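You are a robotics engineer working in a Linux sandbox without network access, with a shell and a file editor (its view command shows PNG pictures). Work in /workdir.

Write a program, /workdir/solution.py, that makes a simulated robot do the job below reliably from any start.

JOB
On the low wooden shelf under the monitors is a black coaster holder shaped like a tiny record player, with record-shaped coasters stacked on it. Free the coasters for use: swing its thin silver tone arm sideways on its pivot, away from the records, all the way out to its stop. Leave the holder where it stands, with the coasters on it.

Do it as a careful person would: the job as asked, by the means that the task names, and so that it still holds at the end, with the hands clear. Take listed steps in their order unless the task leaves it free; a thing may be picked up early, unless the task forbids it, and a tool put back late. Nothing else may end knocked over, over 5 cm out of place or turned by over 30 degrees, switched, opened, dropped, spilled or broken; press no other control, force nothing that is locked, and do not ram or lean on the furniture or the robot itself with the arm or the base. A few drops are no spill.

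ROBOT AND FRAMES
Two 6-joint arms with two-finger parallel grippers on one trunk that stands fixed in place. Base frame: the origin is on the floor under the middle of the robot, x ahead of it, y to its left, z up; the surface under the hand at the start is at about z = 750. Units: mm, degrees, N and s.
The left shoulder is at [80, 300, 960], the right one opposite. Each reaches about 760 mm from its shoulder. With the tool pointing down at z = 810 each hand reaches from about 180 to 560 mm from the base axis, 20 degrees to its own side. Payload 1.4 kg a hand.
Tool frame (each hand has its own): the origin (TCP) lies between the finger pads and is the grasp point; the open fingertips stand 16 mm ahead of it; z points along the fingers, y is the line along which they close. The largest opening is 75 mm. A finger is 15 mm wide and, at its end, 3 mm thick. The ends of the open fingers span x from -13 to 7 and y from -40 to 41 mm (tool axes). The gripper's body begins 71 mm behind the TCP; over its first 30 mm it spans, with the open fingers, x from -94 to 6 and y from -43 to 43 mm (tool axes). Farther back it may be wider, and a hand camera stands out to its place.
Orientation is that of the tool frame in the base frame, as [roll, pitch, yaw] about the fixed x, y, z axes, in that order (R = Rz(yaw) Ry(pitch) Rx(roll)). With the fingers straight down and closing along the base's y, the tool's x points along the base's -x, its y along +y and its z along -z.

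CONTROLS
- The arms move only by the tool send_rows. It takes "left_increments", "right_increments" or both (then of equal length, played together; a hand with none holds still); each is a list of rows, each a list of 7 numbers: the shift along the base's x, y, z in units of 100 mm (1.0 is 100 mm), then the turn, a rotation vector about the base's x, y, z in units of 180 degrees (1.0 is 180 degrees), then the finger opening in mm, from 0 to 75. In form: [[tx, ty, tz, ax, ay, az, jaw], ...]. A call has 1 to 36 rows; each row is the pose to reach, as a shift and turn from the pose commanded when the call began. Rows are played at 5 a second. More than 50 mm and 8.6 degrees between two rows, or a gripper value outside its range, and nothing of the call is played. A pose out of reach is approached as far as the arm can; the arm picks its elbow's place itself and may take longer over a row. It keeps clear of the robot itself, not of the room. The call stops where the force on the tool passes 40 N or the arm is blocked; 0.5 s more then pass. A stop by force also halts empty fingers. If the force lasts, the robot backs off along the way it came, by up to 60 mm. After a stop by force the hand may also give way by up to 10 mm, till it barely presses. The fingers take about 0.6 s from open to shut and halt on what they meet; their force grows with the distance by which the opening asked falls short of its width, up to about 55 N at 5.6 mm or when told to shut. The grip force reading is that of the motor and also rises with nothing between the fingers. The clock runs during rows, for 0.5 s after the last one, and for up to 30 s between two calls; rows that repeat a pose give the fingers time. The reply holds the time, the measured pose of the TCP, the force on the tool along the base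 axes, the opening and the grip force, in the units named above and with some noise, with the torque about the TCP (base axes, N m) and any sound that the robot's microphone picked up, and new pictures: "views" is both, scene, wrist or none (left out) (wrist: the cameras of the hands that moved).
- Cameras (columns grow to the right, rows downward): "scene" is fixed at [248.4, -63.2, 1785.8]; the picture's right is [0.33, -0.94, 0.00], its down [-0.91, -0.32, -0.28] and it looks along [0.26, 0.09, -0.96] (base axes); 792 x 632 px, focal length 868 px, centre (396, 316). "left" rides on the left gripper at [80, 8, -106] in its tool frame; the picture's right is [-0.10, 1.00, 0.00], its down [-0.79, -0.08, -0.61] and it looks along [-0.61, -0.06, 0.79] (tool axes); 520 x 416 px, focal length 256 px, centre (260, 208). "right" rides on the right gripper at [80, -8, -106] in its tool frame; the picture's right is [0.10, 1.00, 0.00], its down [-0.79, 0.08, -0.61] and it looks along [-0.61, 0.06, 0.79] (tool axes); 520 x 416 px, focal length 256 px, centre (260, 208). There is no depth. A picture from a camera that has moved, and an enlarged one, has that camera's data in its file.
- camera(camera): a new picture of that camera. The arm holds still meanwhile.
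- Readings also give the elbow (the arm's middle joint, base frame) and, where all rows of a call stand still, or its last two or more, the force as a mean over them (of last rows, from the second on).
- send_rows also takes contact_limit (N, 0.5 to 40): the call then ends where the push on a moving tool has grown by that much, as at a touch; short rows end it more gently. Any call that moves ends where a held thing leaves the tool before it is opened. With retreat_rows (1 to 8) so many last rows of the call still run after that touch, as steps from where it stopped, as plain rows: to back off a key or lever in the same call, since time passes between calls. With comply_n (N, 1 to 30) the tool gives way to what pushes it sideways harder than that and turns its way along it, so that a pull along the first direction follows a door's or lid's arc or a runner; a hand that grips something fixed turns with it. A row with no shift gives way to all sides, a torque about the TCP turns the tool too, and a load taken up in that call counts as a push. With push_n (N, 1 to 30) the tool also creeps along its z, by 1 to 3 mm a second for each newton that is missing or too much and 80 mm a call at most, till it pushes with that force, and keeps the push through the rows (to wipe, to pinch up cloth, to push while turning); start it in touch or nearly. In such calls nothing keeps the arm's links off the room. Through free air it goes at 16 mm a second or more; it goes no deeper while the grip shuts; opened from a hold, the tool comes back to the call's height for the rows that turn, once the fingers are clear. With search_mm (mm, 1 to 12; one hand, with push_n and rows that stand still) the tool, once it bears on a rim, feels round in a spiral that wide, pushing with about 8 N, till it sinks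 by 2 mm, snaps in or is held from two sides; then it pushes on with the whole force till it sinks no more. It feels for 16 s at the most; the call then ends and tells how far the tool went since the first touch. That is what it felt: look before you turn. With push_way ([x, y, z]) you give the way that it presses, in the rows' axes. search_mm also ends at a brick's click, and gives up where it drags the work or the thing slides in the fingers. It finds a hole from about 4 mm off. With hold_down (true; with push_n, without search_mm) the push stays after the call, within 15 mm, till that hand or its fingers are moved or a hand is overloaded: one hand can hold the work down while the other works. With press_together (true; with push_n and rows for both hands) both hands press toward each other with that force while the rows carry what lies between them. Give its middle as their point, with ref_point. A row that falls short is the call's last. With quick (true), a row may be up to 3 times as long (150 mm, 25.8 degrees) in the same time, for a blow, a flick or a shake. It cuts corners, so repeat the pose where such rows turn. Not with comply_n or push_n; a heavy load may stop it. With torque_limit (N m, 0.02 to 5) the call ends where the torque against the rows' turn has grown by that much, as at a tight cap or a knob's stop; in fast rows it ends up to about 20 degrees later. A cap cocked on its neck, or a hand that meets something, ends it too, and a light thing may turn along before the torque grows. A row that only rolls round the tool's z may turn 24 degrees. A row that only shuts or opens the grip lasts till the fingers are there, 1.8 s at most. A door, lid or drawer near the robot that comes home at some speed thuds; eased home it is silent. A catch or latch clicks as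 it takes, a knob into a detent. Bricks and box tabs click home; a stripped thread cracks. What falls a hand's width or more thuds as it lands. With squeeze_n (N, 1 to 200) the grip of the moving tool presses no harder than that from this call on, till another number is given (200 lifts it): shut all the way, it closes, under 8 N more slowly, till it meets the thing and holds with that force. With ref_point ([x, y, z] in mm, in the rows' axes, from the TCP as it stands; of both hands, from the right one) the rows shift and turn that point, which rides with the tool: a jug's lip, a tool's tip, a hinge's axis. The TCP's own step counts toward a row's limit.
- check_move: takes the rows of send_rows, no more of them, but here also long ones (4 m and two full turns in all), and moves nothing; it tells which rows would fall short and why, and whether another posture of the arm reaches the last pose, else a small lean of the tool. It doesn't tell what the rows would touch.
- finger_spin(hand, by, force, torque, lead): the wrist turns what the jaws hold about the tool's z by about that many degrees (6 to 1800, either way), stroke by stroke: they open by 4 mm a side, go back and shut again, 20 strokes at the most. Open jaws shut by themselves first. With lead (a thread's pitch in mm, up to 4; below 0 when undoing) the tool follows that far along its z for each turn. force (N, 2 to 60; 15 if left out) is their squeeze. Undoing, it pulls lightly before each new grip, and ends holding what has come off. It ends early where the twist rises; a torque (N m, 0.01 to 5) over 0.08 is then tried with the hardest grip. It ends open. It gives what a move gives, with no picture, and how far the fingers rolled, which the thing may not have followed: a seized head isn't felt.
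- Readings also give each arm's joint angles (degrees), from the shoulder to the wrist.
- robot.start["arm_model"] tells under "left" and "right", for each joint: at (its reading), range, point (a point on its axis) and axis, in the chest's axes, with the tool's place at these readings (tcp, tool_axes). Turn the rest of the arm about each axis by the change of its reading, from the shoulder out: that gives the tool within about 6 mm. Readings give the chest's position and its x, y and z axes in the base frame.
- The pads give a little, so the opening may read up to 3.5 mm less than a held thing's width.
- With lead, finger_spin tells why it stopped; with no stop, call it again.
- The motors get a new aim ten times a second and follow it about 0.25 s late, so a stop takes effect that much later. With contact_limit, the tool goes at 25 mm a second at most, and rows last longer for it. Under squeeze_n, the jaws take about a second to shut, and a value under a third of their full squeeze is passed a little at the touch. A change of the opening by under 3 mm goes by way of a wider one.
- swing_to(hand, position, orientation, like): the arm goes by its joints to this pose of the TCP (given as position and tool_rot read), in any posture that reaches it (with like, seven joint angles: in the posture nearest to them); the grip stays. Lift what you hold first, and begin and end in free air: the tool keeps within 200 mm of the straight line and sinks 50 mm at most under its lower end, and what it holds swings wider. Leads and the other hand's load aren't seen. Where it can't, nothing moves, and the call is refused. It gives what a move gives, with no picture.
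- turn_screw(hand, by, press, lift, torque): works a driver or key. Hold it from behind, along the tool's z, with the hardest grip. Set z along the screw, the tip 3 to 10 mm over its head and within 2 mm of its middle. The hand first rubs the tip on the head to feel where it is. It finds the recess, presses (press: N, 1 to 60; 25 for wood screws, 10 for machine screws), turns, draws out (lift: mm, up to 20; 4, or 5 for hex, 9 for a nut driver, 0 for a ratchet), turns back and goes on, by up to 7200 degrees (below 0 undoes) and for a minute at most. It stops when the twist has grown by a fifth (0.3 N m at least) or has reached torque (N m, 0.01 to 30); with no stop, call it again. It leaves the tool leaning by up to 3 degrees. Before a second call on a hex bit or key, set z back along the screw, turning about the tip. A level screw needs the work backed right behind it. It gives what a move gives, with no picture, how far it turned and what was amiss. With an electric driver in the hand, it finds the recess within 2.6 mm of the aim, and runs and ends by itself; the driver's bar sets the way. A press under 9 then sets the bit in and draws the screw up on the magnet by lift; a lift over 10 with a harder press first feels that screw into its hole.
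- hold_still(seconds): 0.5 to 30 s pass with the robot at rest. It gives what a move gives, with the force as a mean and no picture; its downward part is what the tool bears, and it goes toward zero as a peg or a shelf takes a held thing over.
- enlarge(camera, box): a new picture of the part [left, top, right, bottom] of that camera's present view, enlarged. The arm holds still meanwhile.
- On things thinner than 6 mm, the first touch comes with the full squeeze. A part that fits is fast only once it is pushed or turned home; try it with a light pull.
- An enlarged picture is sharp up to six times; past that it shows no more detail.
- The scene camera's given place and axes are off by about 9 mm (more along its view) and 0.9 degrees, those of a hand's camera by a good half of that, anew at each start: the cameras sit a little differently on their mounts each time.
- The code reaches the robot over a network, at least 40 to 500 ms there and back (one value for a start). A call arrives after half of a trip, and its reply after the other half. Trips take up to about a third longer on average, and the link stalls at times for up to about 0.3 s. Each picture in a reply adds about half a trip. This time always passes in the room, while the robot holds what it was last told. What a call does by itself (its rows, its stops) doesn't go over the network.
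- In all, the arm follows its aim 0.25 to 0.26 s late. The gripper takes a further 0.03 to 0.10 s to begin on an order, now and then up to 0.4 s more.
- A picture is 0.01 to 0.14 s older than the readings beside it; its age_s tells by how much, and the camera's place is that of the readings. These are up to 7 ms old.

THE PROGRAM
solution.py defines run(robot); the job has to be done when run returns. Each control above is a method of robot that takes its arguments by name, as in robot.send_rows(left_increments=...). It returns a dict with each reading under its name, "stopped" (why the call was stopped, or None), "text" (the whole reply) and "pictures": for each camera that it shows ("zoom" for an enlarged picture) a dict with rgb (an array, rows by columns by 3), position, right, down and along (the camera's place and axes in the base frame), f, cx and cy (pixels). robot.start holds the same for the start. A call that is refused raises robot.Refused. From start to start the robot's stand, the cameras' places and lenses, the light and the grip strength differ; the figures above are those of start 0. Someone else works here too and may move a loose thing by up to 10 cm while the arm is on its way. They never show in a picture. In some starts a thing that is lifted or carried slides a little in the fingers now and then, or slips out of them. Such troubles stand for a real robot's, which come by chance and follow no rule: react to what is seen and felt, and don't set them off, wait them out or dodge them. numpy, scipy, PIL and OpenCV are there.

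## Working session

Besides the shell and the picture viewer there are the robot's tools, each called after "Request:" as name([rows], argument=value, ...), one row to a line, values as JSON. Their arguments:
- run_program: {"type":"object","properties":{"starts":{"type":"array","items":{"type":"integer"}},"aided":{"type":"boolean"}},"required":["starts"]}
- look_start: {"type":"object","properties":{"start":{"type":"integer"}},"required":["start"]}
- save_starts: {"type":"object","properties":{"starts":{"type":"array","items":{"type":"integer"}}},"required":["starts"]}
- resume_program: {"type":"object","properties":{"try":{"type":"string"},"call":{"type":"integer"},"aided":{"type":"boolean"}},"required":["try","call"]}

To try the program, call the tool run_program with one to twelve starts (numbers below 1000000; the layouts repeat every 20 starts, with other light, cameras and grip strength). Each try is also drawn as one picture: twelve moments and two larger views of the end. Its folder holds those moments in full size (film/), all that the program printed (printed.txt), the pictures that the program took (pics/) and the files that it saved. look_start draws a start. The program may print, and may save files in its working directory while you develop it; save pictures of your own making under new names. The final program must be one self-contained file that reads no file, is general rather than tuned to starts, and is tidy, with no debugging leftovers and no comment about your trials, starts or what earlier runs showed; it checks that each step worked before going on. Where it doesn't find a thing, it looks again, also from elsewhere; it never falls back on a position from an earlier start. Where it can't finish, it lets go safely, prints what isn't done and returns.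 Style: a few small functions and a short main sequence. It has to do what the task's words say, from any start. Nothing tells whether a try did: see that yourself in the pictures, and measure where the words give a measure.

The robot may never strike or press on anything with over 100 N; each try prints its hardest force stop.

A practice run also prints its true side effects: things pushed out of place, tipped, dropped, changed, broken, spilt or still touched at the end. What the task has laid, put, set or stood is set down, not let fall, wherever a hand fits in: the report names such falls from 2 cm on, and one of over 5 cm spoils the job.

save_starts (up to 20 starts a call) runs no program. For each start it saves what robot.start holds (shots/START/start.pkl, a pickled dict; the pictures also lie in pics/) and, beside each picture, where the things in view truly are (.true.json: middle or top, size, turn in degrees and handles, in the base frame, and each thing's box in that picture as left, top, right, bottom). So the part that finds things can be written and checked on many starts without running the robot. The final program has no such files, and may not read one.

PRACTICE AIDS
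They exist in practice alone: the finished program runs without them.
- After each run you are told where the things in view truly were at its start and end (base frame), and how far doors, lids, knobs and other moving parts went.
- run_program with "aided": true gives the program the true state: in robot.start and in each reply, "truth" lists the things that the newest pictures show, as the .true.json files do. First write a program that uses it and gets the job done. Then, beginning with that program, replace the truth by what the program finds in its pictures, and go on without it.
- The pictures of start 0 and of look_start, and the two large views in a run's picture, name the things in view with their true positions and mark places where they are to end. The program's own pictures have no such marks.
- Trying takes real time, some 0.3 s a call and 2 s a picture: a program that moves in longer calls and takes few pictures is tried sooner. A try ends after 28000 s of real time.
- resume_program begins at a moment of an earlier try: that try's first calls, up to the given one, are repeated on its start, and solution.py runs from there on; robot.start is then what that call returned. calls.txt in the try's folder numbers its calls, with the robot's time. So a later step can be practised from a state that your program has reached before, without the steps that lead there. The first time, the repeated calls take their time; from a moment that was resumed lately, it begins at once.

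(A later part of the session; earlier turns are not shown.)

View /workdir/runs/012_start622/film.png

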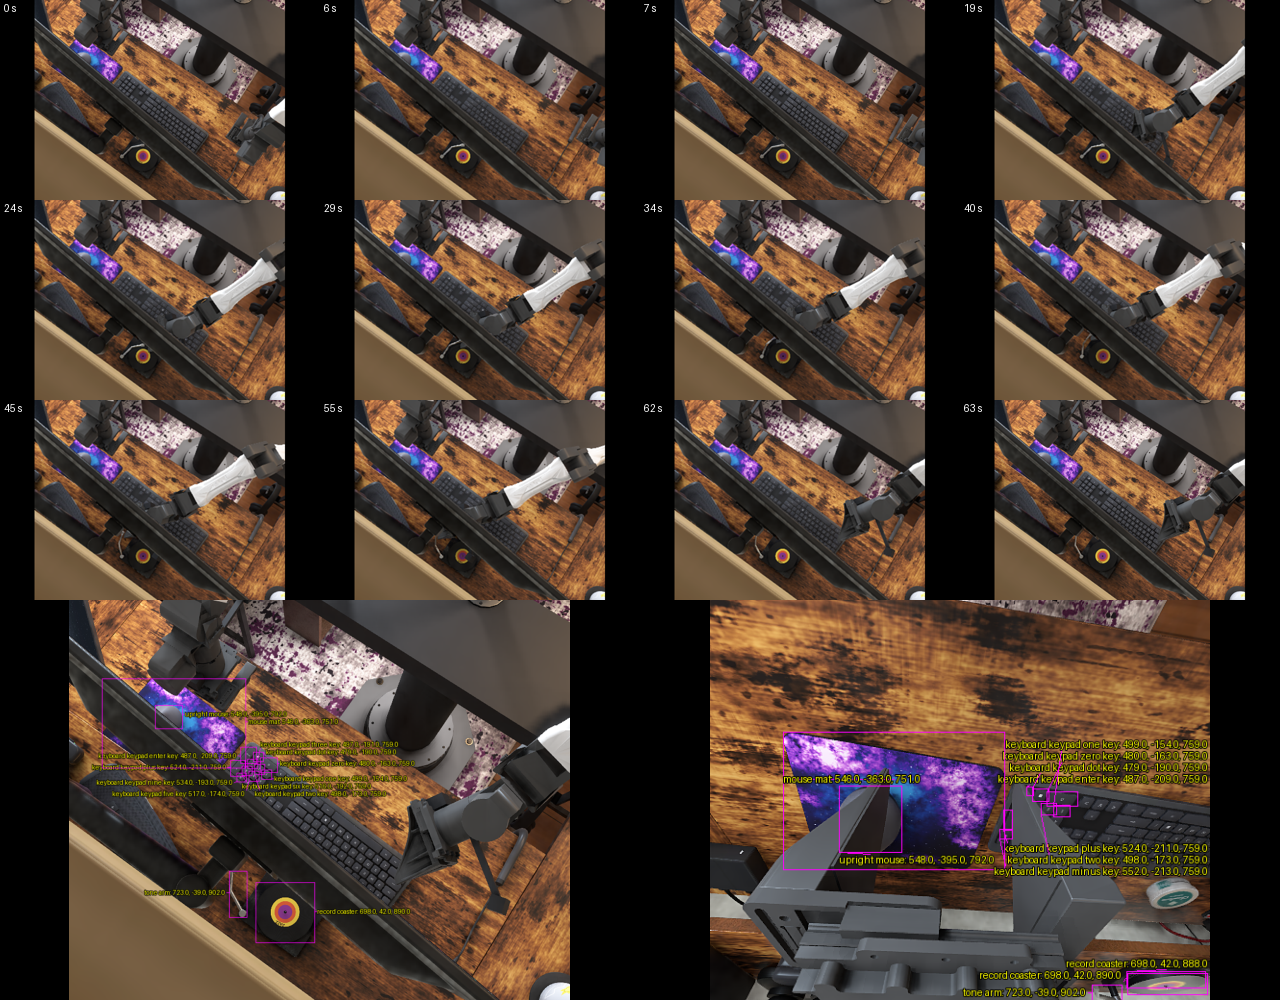

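Request:
run_program(starts=[1028,2130,3232,4333,5436,6539], aided=false)

```text
start 1028: the program ran to its end; ended at 61 s after 37 calls; force stops 0; side effects: none; picture: runs/013_start1028/film.png
truly, at the start (base frame, mm): tone arm middle [710.0, -3.0, 902.0], turned to 0.0 degrees (shut 0.0, open 75.0); cord sleeve middle [416.0, 349.0, 758.0], turned -87.0 degrees; headphone lead middle [503.0, 353.0, 758.0]; keyboard keypad enter key middle [487.0, -209.0, 759.0], slid to -0.0 (shut 0.0, open 2.0); keyboard keypad dot key middle [479.0, -190.0, 759.0], slid to -0.0 (shut 0.0, open 2.0); keyboard keypad three key middle [497.0, -191.0, 759.0], slid to -0.0 (shut 0.0, open 2.0); keyboard keypad plus key middle [524.0, -211.0, 759.0], slid to -0.0 (shut 0.0, open 2.0); keyboard control key middle [500.0, 184.0, 759.0], slid to -0.0 (shut 0.0, open 2.0); keyboard keypad six key middle [516.0, -192.0, 759.0], slid to -0.0 (shut 0.0, open 2.0); keyboard keypad zero key middle [480.0, -163.0, 759.0], slid to -0.0 (shut 0.0, open 2.0); keyboard keypad two key middle [498.0, -173.0, 759.0], slid to -0.0 (shut 0.0, open 2.0); mouse mat middle [546.0, -363.0, 751.0], turned -94.0 degrees; upright mouse middle [548.0, -395.0, 792.0], turned -102.0 degrees; keyboard keypad nine key middle [534.0, -193.0, 759.0], slid to -0.0 (shut 0.0, open 2.0); keyboard keypad five key middle [517.0, -174.0, 759.0], slid to -0.0 (shut 0.0, open 2.0); keyboard function key middle [498.0, 158.0, 759.0], slid to -0.0 (shut 0.0, open 2.0)
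truly, at the end (base frame, mm): tone arm middle [723.0, -38.0, 902.0], turned to 75.0 degrees (shut 0.0, open 75.0); keyboard keypad enter key middle [487.0, -209.0, 759.0], slid to -0.0 (shut 0.0, open 2.0); keyboard keypad dot key middle [479.0, -190.0, 759.0], slid to -0.0 (shut 0.0, open 2.0); keyboard keypad three key middle [497.0, -191.0, 759.0], slid to -0.0 (shut 0.0, open 2.0); keyboard keypad plus key middle [524.0, -211.0, 759.0], slid to -0.0 (shut 0.0, open 2.0); keyboard keypad six key middle [516.0, -192.0, 759.0], slid to -0.0 (shut 0.0, open 2.0); keyboard keypad zero key middle [480.0, -163.0, 759.0], slid to -0.0 (shut 0.0, open 2.0); keyboard keypad two key middle [498.0, -173.0, 759.0], slid to -0.0 (shut 0.0, open 2.0); mouse mat middle [546.0, -363.0, 751.0], turned -94.0 degrees; upright mouse middle [548.0, -395.0, 792.0], turned -102.0 degrees; keyboard keypad nine key middle [534.0, -193.0, 759.0], slid to -0.0 (shut 0.0, open 2.0); keyboard keypad five key middle [517.0, -174.0, 759.0], slid to -0.0 (shut 0.0, open 2.0); keyboard keypad minus key middle [552.0, -213.0, 759.0], slid to -0.0 (shut 0.0, open 2.0); keyboard keypad one key middle [499.0, -154.0, 759.0], slid to -0.0 (shut 0.0, open 2.0); record coaster middle [698.0, 42.0, 890.0], turned -79.0 degrees; record coaster middle [698.0, 42.0, 888.0], turned -119.0 degrees
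truly, parts that move: tone arm turns from 0 (shut) to 75 (open) degrees: 0 at the start, 0 to 75 on the way, 75 at the end; keyboard keypad enter key slides from 0 (shut) to 2 (open) mm: -0 at the start, -0 to -0 on the way, -0 at the end; keyboard keypad dot key slides from 0 (shut) to 2 (open) mm: -0 at the start, -0 to -0 on the way, -0 at the end; keyboard keypad three key slides from 0 (shut) to 2 (open) mm: -0 at the start, -0 to -0 on the way, -0 at the end; keyboard keypad plus key slides from 0 (shut) to 2 (open) mm: -0 at the start, -0 to -0 on the way, -0 at the end; keyboard control key slides from 0 (shut) to 2 (open) mm: -0 at the start, -0 to -0 on the way, -0 at the end; keyboard keypad six key slides from 0 (shut) to 2 (open) mm: -0 at the start, -0 to -0 on the way, -0 at the end; keyboard keypad zero key slides from 0 (shut) to 2 (open) mm: -0 at the start, -0 to -0 on the way, -0 at the end
Done: the tone arm is out at its stop.

start 2130: the program ran to its end; ended at 63 s after 37 calls; force stops 0; side effects: none; picture: runs/013_start2130/film.png
truly, at the start (base frame, mm): tone arm middle [660.0, -3.0, 902.0], turned to 0.0 degrees (shut 0.0, open 75.0); cord sleeve middle [366.0, 349.0, 758.0], turned -87.0 degrees; headphone lead middle [453.0, 353.0, 758.0]; keyboard keypad enter key middle [437.0, -209.0, 759.0], slid to -0.0 (shut 0.0, open 2.0); keyboard keypad dot key middle [429.0, -190.0, 759.0], slid to -0.0 (shut 0.0, open 2.0); keyboard keypad plus key middle [474.0, -211.0, 759.0], slid to -0.0 (shut 0.0, open 2.0); keyboard keypad three key middle [447.0, -191.0, 759.0], slid to -0.0 (shut 0.0, open 2.0); keyboard control key middle [450.0, 184.0, 759.0], slid to -0.0 (shut 0.0, open 2.0); upright mouse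 middle [498.0, -395.0, 792.0], turned -102.0 degrees; mouse mat middle [496.0, -363.0, 751.0], turned -94.0 degrees; keyboard keypad six key middle [466.0, -192.0, 759.0], slid to -0.0 (shut 0.0, open 2.0); keyboard keypad minus key middle [502.0, -213.0, 759.0], slid to -0.0 (shut 0.0, open 2.0); keyboard keypad two key middle [448.0, -173.0, 759.0], slid to -0.0 (shut 0.0, open 2.0); keyboard shift key middle [468.0, 176.0, 759.0], slid to -0.0 (shut 0.0, open 2.0); keyboard keypad zero key middle [430.0, -163.0, 759.0], slid to -0.0 (shut 0.0, open 2.0); keyboard keypad five key middle [467.0, -174.0, 759.0], slid to -0.0 (shut 0.0, open 2.0)
truly, at the end (base frame, mm): tone arm middle [674.0, -39.0, 902.0], turned to 75.0 degrees (shut 0.0, open 75.0); keyboard keypad enter key middle [437.0, -209.0, 759.0], slid to -0.0 (shut 0.0, open 2.0); keyboard keypad dot key middle [429.0, -190.0, 759.0], slid to -0.0 (shut 0.0, open 2.0); keyboard keypad plus key middle [474.0, -211.0, 759.0], slid to -0.0 (shut 0.0, open 2.0); keyboard keypad three key middle [447.0, -191.0, 759.0], slid to -0.0 (shut 0.0, open 2.0); upright mouse middle [498.0, -395.0, 792.0], turned -102.0 degrees; mouse mat middle [496.0, -363.0, 751.0], turned -94.0 degrees; keyboard keypad six key middle [466.0, -192.0, 759.0], slid to -0.0 (shut 0.0, open 2.0); keyboard keypad minus key middle [502.0, -213.0, 759.0], slid to -0.0 (shut 0.0, open 2.0); keyboard keypad two key middle [448.0, -173.0, 759.0], slid to -0.0 (shut 0.0, open 2.0); keyboard keypad zero key middle [430.0, -163.0, 759.0], slid to -0.0 (shut 0.0, open 2.0); keyboard keypad five key middle [467.0, -174.0, 759.0], slid to -0.0 (shut 0.0, open 2.0); keyboard play key middle [518.0, -214.0, 759.0], slid to -0.0 (shut 0.0, open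 2.0); keyboard keypad eight key middle [485.0, -175.0, 759.0], slid to -0.0 (shut 0.0, open 2.0); keyboard keypad one key middle [449.0, -154.0, 759.0], slid to -0.0 (shut 0.0, open 2.0); keyboard keypad four key middle [468.0, -155.0, 759.0], slid to -0.0 (shut 0.0, open 2.0)
truly, parts that move: tone arm turns from 0 (shut) to 75 (open) degrees: 0 at the start, 0 to 75 on the way, 75 at the end; keyboard keypad enter key slides from 0 (shut) to 2 (open) mm: -0 at the start, -0 to -0 on the way, -0 at the end; keyboard keypad dot key slides from 0 (shut) to 2 (open) mm: -0 at the start, -0 to -0 on the way, -0 at the end; keyboard keypad plus key slides from 0 (shut) to 2 (open) mm: -0 at the start, -0 to -0 on the way, -0 at the end; keyboard keypad three key slides from 0 (shut) to 2 (open) mm: -0 at the start, -0 to -0 on the way, -0 at the end; keyboard control key slides from 0 (shut) to 2 (open) mm: -0 at the start, -0 to -0 on the way, -0 at the end; keyboard keypad six key slides from 0 (shut) to 2 (open) mm: -0 at the start, -0 to -0 on the way, -0 at the end; keyboard keypad minus key slides from 0 (shut) to 2 (open) mm: -0 at the start, -0 to -0 on the way, -0 at the end
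Done: the tone arm is out at its stop.

start 3232: the program ran to its end; ended at 50 s after 36 calls; force stops 0; side effects: none; picture: runs/013_start3232/film.png
truly, at the start (base frame, mm): tone arm middle [660.0, -3.0, 902.0], turned to 0.0 degrees (shut 0.0, open 75.0); cord sleeve middle [366.0, 349.0, 758.0], turned -87.0 degrees; headphone lead middle [453.0, 353.0, 758.0]; keyboard keypad enter key middle [437.0, -209.0, 759.0], slid to -0.0 (shut 0.0, open 2.0); keyboard keypad dot key middle [429.0, -190.0, 759.0], slid to -0.0 (shut 0.0, open 2.0); keyboard keypad plus key middle [474.0, -211.0, 759.0], slid to -0.0 (shut 0.0, open 2.0); keyboard keypad three key middle [447.0, -191.0, 759.0], slid to -0.0 (shut 0.0, open 2.0); upright mouse middle [498.0, -395.0, 792.0], turned -102.0 degrees; mouse mat middle [496.0, -363.0, 751.0], turned -94.0 degrees; keyboard control key middle [450.0, 184.0, 759.0], slid to -0.0 (shut 0.0, open 2.0); keyboard keypad six key middle [466.0, -192.0, 759.0], slid to -0.0 (shut 0.0, open 2.0); keyboard keypad two key middle [448.0, -173.0, 759.0], slid to -0.0 (shut 0.0, open 2.0); keyboard keypad minus key middle [502.0, -213.0, 759.0], slid to -0.0 (shut 0.0, open 2.0); keyboard keypad nine key middle [484.0, -193.0, 759.0], slid to -0.0 (shut 0.0, open 2.0); keyboard keypad zero key middle [430.0, -163.0, 759.0], slid to -0.0 (shut 0.0, open 2.0); keyboard shift key middle [468.0, 176.0, 759.0], slid to -0.0 (shut 0.0, open 2.0)
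truly, at the end (base frame, mm): tone arm middle [672.0, -38.0, 902.0], turned to 75.0 degrees (shut 0.0, open 75.0); keyboard keypad enter key middle [437.0, -209.0, 759.0], slid to -0.0 (shut 0.0, open 2.0); keyboard keypad dot key middle [429.0, -190.0, 759.0], slid to -0.0 (shut 0.0, open 2.0); keyboard keypad plus key middle [474.0, -211.0, 759.0], slid to -0.0 (shut 0.0, open 2.0); keyboard keypad three key middle [447.0, -191.0, 759.0], slid to -0.0 (shut 0.0, open 2.0); upright mouse middle [498.0, -395.0, 792.0], turned -102.0 degrees; mouse mat middle [496.0, -363.0, 751.0], turned -94.0 degrees; keyboard keypad six key middle [466.0, -192.0, 759.0], slid to -0.0 (shut 0.0, open 2.0); keyboard keypad two key middle [448.0, -173.0, 759.0], slid to -0.0 (shut 0.0, open 2.0); keyboard keypad minus key middle [502.0, -213.0, 759.0], slid to -0.0 (shut 0.0, open 2.0); keyboard keypad nine key middle [484.0, -193.0, 759.0], slid to -0.0 (shut 0.0, open 2.0); keyboard keypad zero key middle [430.0, -163.0, 759.0], slid to -0.0 (shut 0.0, open 2.0); keyboard keypad five key middle [467.0, -174.0, 759.0], slid to -0.0 (shut 0.0, open 2.0); keyboard play key middle [518.0, -214.0, 759.0], slid to -0.0 (shut 0.0, open 2.0); keyboard keypad star key middle [503.0, -194.0, 759.0], slid to -0.0 (shut 0.0, open 2.0); keyboard keypad eight key middle [485.0, -175.0, 759.0], slid to -0.0 (shut 0.0, open 2.0)
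truly, parts that move: tone arm turns from 0 (shut) to 75 (open) degrees: 0 at the start, 0 to 75 on the way, 75 at the end; keyboard keypad enter key slides from 0 (shut) to 2 (open) mm: -0 at the start, -0 to -0 on the way, -0 at the end; keyboard keypad dot key slides from 0 (shut) to 2 (open) mm: -0 at the start, -0 to -0 on the way, -0 at the end; keyboard keypad plus key slides from 0 (shut) to 2 (open) mm: -0 at the start, -0 to -0 on the way, -0 at the end; keyboard keypad three key slides from 0 (shut) to 2 (open) mm: -0 at the start, -0 to -0 on the way, -0 at the end; keyboard control key slides from 0 (shut) to 2 (open) mm: -0 at the start, -0 to -0 on the way, -0 at the end; keyboard keypad six key slides from 0 (shut) to 2 (open) mm: -0 at the start, -0 to -0 on the way, -0 at the end; keyboard keypad two key slides from 0 (shut) to 2 (open) mm: -0 at the start, -0 to -0 on the way, -0 at the end
Done: the tone arm is out at its stop.

start 4333: the program ran to its end; ended at 54 s after 37 calls; force stops 0; side effects: none; picture: runs/013_start4333/film.png
truly, at the start (base frame, mm): tone arm middle [710.0, -3.0, 902.0], turned to 0.0 degrees (shut 0.0, open 75.0); cord sleeve middle [416.0, 349.0, 758.0], turned -87.0 degrees; headphone lead middle [503.0, 353.0, 758.0]; keyboard keypad enter key middle [487.0, -209.0, 759.0], slid to -0.0 (shut 0.0, open 2.0); keyboard keypad dot key middle [479.0, -190.0, 759.0], slid to -0.0 (shut 0.0, open 2.0); keyboard keypad three key middle [497.0, -191.0, 759.0], slid to -0.0 (shut 0.0, open 2.0); keyboard control key middle [500.0, 184.0, 759.0], slid to -0.0 (shut 0.0, open 2.0); keyboard keypad plus key middle [524.0, -211.0, 759.0], slid to -0.0 (shut 0.0, open 2.0); keyboard keypad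 six key middle [516.0, -192.0, 759.0], slid to -0.0 (shut 0.0, open 2.0); keyboard keypad zero key middle [480.0, -163.0, 759.0], slid to -0.0 (shut 0.0, open 2.0); keyboard keypad two key middle [498.0, -173.0, 759.0], slid to -0.0 (shut 0.0, open 2.0); upright mouse middle [548.0, -395.0, 792.0], turned -102.0 degrees; mouse mat middle [546.0, -363.0, 751.0], turned -94.0 degrees; keyboard shift key middle [518.0, 176.0, 759.0], slid to -0.0 (shut 0.0, open 2.0); keyboard function key middle [498.0, 158.0, 759.0], slid to -0.0 (shut 0.0, open 2.0); keyboard keypad five key middle [517.0, -174.0, 759.0], slid to -0.0 (shut 0.0, open 2.0)
truly, at the end (base frame, mm): tone arm middle [724.0, -39.0, 902.0], turned to 75.0 degrees (shut 0.0, open 75.0); keyboard keypad enter key middle [487.0, -209.0, 759.0], slid to -0.0 (shut 0.0, open 2.0); keyboard keypad dot key middle [479.0, -190.0, 759.0], slid to -0.0 (shut 0.0, open 2.0); keyboard keypad three key middle [497.0, -191.0, 759.0], slid to -0.0 (shut 0.0, open 2.0); keyboard keypad plus key middle [524.0, -211.0, 759.0], slid to -0.0 (shut 0.0, open 2.0); keyboard keypad six key middle [516.0, -192.0, 759.0], slid to -0.0 (shut 0.0, open 2.0); keyboard keypad zero key middle [480.0, -163.0, 759.0], slid to -0.0 (shut 0.0, open 2.0); keyboard keypad two key middle [498.0, -173.0, 759.0], slid to -0.0 (shut 0.0, open 2.0); upright mouse middle [548.0, -395.0, 792.0], turned -102.0 degrees; mouse mat middle [546.0, -363.0, 751.0], turned -94.0 degrees; keyboard keypad five key middle [517.0, -174.0, 759.0], slid to -0.0 (shut 0.0, open 2.0); keyboard keypad minus key middle [552.0, -213.0, 759.0], slid to -0.0 (shut 0.0, open 2.0); keyboard keypad one key middle [499.0, -154.0, 759.0], slid to -0.0 (shut 0.0, open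 2.0); record coaster middle [698.0, 42.0, 890.0], turned -78.0 degrees; record coaster middle [698.0, 42.0, 888.0], turned -118.0 degrees; record coaster middle [698.0, 42.0, 885.0], turned -158.0 degrees
truly, parts that move: tone arm turns from 0 (shut) to 75 (open) degrees: 0 at the start, 0 to 75 on the way, 75 at the end; keyboard keypad enter key slides from 0 (shut) to 2 (open) mm: -0 at the start, -0 to -0 on the way, -0 at the end; keyboard keypad dot key slides from 0 (shut) to 2 (open) mm: -0 at the start, -0 to -0 on the way, -0 at the end; keyboard keypad three key slides from 0 (shut) to 2 (open) mm: -0 at the start, -0 to -0 on the way, -0 at the end; keyboard control key slides from 0 (shut) to 2 (open) mm: -0 at the start, -0 to -0 on the way, -0 at the end; keyboard keypad plus key slides from 0 (shut) to 2 (open) mm: -0 at the start, -0 to -0 on the way, -0 at the end; keyboard keypad six key slides from 0 (shut) to 2 (open) mm: -0 at the start, -0 to -0 on the way, -0 at the end; keyboard keypad zero key slides from 0 (shut) to 2 (open) mm: -0 at the start, -0 to -0 on the way, -0 at the end
Done: the tone arm is out at its stop.

start 5436: the program ran to its end; ended at 52 s after 37 calls; force stops 0; side effects: none; picture: runs/013_start5436/film.png
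truly, at the start (base frame, mm): tone arm middle [710.0, -3.0, 902.0], turned to 0.0 degrees (shut 0.0, open 75.0); cord sleeve middle [416.0, 349.0, 758.0], turned -87.0 degrees; headphone lead middle [503.0, 353.0, 758.0]; keyboard keypad enter key middle [487.0, -209.0, 759.0], slid to -0.0 (shut 0.0, open 2.0); keyboard keypad dot key middle [479.0, -190.0, 759.0], slid to -0.0 (shut 0.0, open 2.0); keyboard control key middle [500.0, 184.0, 759.0], slid to -0.0 (shut 0.0, open 2.0); keyboard keypad plus key middle [524.0, -211.0, 759.0], slid to -0.0 (shut 0.0, open 2.0); keyboard keypad zero key middle [480.0, -163.0, 759.0], slid to -0.0 (shut 0.0, open 2.0); keyboard keypad two key middle [498.0, -173.0, 759.0], slid to -0.0 (shut 0.0, open 2.0); mouse mat middle [546.0, -363.0, 751.0], turned -94.0 degrees; keyboard shift key middle [518.0, 176.0, 759.0], slid to -0.0 (shut 0.0, open 2.0); upright mouse middle [548.0, -395.0, 792.0], turned -102.0 degrees; keyboard function key middle [498.0, 158.0, 759.0], slid to -0.0 (shut 0.0, open 2.0); keyboard keypad one key middle [499.0, -154.0, 759.0], slid to -0.0 (shut 0.0, open 2.0); keyboard keypad minus key middle [552.0, -213.0, 759.0], slid to -0.0 (shut 0.0, open 2.0); keyboard keypad four key middle [518.0, -155.0, 759.0], slid to -0.0 (shut 0.0, open 2.0)
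truly, at the end (base frame, mm): tone arm middle [723.0, -39.0, 902.0], turned to 75.0 degrees (shut 0.0, open 75.0); keyboard keypad enter key middle [487.0, -209.0, 759.0], slid to -0.0 (shut 0.0, open 2.0); keyboard keypad dot key middle [479.0, -190.0, 759.0], slid to -0.0 (shut 0.0, open 2.0); keyboard keypad plus key middle [524.0, -211.0, 759.0], slid to -0.0 (shut 0.0, open 2.0); keyboard keypad zero key middle [480.0, -163.0, 759.0], slid to -0.0 (shut 0.0, open 2.0); keyboard keypad two key middle [498.0, -173.0, 759.0], slid to -0.0 (shut 0.0, open 2.0); mouse mat middle [546.0, -363.0, 751.0], turned -94.0 degrees; upright mouse middle [548.0, -395.0, 792.0], turned -102.0 degrees; keyboard keypad one key middle [499.0, -154.0, 759.0], slid to -0.0 (shut 0.0, open 2.0); keyboard keypad minus key middle [552.0, -213.0, 759.0], slid to -0.0 (shut 0.0, open 2.0); record coaster middle [698.0, 42.0, 890.0], turned -79.0 degrees; record coaster middle [698.0, 42.0, 888.0], turned -119.0 degrees; record coaster middle [698.0, 42.0, 885.0], turned -159.0 degrees; keyboard keypad four key middle [518.0, -155.0, 759.0], slid to -0.0 (shut 0.0, open 2.0); keyboard right arrow key middle [482.0, -130.0, 759.0], slid to -0.0 (shut 0.0, open 2.0); coaster holder middle [696.0, 38.0, 886.0], turned -89.0 degrees
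truly, parts that move: tone arm turns from 0 (shut) to 75 (open) degrees: 0 at the start, 0 to 75 on the way, 75 at the end; keyboard keypad enter key slides from 0 (shut) to 2 (open) mm: -0 at the start, -0 to -0 on the way, -0 at the end; keyboard keypad dot key slides from 0 (shut) to 2 (open) mm: -0 at the start, -0 to -0 on the way, -0 at the end; keyboard control key slides from 0 (shut) to 2 (open) mm: -0 at the start, -0 to -0 on the way, -0 at the end; keyboard keypad plus key slides from 0 (shut) to 2 (open) mm: -0 at the start, -0 to -0 on the way, -0 at the end; keyboard keypad zero key slides from 0 (shut) to 2 (open) mm: -0 at the start, -0 to -0 on the way, -0 at the end; keyboard keypad two key slides from 0 (shut) to 2 (open) mm: -0 at the start, -0 to -0 on the way, -0 at the end; keyboard shift key slides from 0 (shut) to 2 (open) mm: -0 at the start, -0 to -0 on the way, -0 at the end
Done: the tone arm is out at its stop.

start 6539: the program ran to its end; ended at 45 s after 33 calls; force stops 0; side effects: none; picture: runs/013_start6539/film.png
truly, at the start (base frame, mm): tone arm middle [710.0, -3.0, 902.0], turned to 0.0 degrees (shut 0.0, open 75.0); cord sleeve middle [416.0, 349.0, 758.0], turned -87.0 degrees; headphone lead middle [503.0, 353.0, 758.0]; keyboard keypad enter key middle [487.0, -209.0, 759.0], slid to -0.0 (shut 0.0, open 2.0); keyboard keypad dot key middle [479.0, -190.0, 759.0], slid to -0.0 (shut 0.0, open 2.0); keyboard keypad three key middle [497.0, -191.0, 759.0], slid to -0.0 (shut 0.0, open 2.0); keyboard control key middle [500.0, 184.0, 759.0], slid to -0.0 (shut 0.0, open 2.0); keyboard keypad plus key middle [524.0, -211.0, 759.0], slid to -0.0 (shut 0.0, open 2.0); keyboard keypad six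 key middle [516.0, -192.0, 759.0], slid to -0.0 (shut 0.0, open 2.0); keyboard keypad zero key middle [480.0, -163.0, 759.0], slid to -0.0 (shut 0.0, open 2.0); keyboard keypad two key middle [498.0, -173.0, 759.0], slid to -0.0 (shut 0.0, open 2.0); mouse mat middle [546.0, -363.0, 751.0], turned -94.0 degrees; upright mouse middle [548.0, -395.0, 792.0], turned -102.0 degrees; keyboard shift key middle [518.0, 176.0, 759.0], slid to -0.0 (shut 0.0, open 2.0); keyboard function key middle [498.0, 158.0, 759.0], slid to -0.0 (shut 0.0, open 2.0); keyboard keypad nine key middle [534.0, -193.0, 759.0], slid to -0.0 (shut 0.0, open 2.0)
truly, at the end (base frame, mm): tone arm middle [722.0, -38.0, 902.0], turned to 75.0 degrees (shut 0.0, open 75.0); keyboard keypad enter key middle [487.0, -209.0, 759.0], slid to -0.0 (shut 0.0, open 2.0); keyboard keypad dot key middle [479.0, -190.0, 759.0], slid to -0.0 (shut 0.0, open 2.0); keyboard keypad three key middle [497.0, -191.0, 759.0], slid to -0.0 (shut 0.0, open 2.0); keyboard keypad plus key middle [524.0, -211.0, 759.0], slid to -0.0 (shut 0.0, open 2.0); keyboard keypad six key middle [516.0, -192.0, 759.0], slid to -0.0 (shut 0.0, open 2.0); keyboard keypad zero key middle [480.0, -163.0, 759.0], slid to -0.0 (shut 0.0, open 2.0); keyboard keypad two key middle [498.0, -173.0, 759.0], slid to -0.0 (shut 0.0, open 2.0); mouse mat middle [546.0, -363.0, 751.0], turned -94.0 degrees; upright mouse middle [548.0, -395.0, 792.0], turned -102.0 degrees; keyboard keypad nine key middle [534.0, -193.0, 759.0], slid to -0.0 (shut 0.0, open 2.0); keyboard keypad five key middle [517.0, -174.0, 759.0], slid to -0.0 (shut 0.0, open 2.0); keyboard keypad minus key middle [552.0, -213.0, 759.0], slid to -0.0 (shut 0.0, open 2.0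); keyboard keypad one key middle [499.0, -154.0, 759.0], slid to -0.0 (shut 0.0, open 2.0); record coaster middle [698.0, 43.0, 890.0], turned -79.0 degrees; record coaster middle [698.0, 43.0, 888.0], turned -119.0 degrees
truly, parts that move: tone arm turns from 0 (shut) to 75 (open) degrees: 0 at the start, 0 to 75 on the way, 75 at the end; keyboard keypad enter key slides from 0 (shut) to 2 (open) mm: -0 at the start, -0 to -0 on the way, -0 at the end; keyboard keypad dot key slides from 0 (shut) to 2 (open) mm: -0 at the start, -0 to -0 on the way, -0 at the end; keyboard keypad three key slides from 0 (shut) to 2 (open) mm: -0 at the start, -0 to -0 on the way, -0 at the end; keyboard control key slides from 0 (shut) to 2 (open) mm: -0 at the start, -0 to -0 on the way, -0 at the end; keyboard keypad plus key slides from 0 (shut) to 2 (open) mm: -0 at the start, -0 to -0 on the way, -0 at the end; keyboard keypad six key slides from 0 (shut) to 2 (open) mm: -0 at the start, -0 to -0 on the way, -0 at the end; keyboard keypad zero key slides from 0 (shut) to 2 (open) mm: -0 at the start, -0 to -0 on the way, -0 at the end
Done: the tone arm is out at its stop.
```

```bash
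cd /workdir && diff clean.py solution.py && echo "solution == clean" && grep -nE "open\(|pickle|truth|imwrite|imread|np\.load|np\.save" solution.py; wc -l solution.py; cat runs/012_*/printed.txt runs/013_*/printed.txt | sort | uniq -c
python3 - <<'E'
import glob
from PIL import Image
runs=sorted(glob.glob('runs/012_*')+glob.glob('runs/013_*'))
W,H=390,312
m=Image.new('RGB',(4*W,3*H))
for i,r in enumerate(runs):
    f=sorted(glob.glob(r+'/pics/*left*.png'))[-1]
    m.paste(Image.open(f).convert('RGB').resize((W,H)),((i%4)*W,(i//4)*H))
m.save('m_final.png')
E
```

```text
solution == clean
350 solution.py
     12 Done: the tone arm is out at its stop.
```

View /workdir/m_final.png

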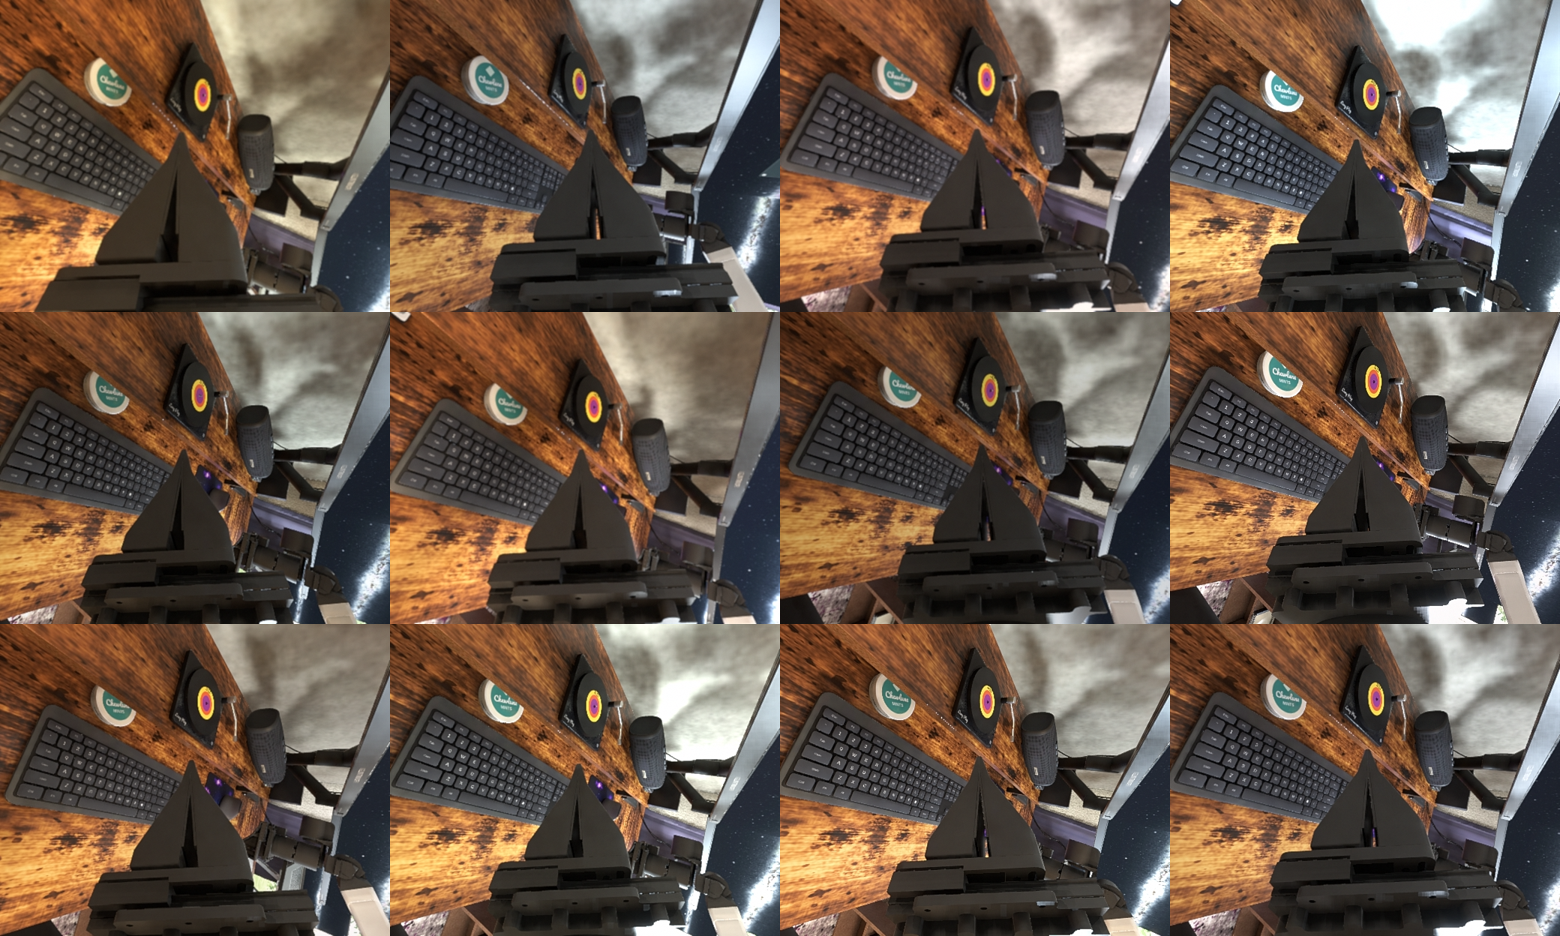

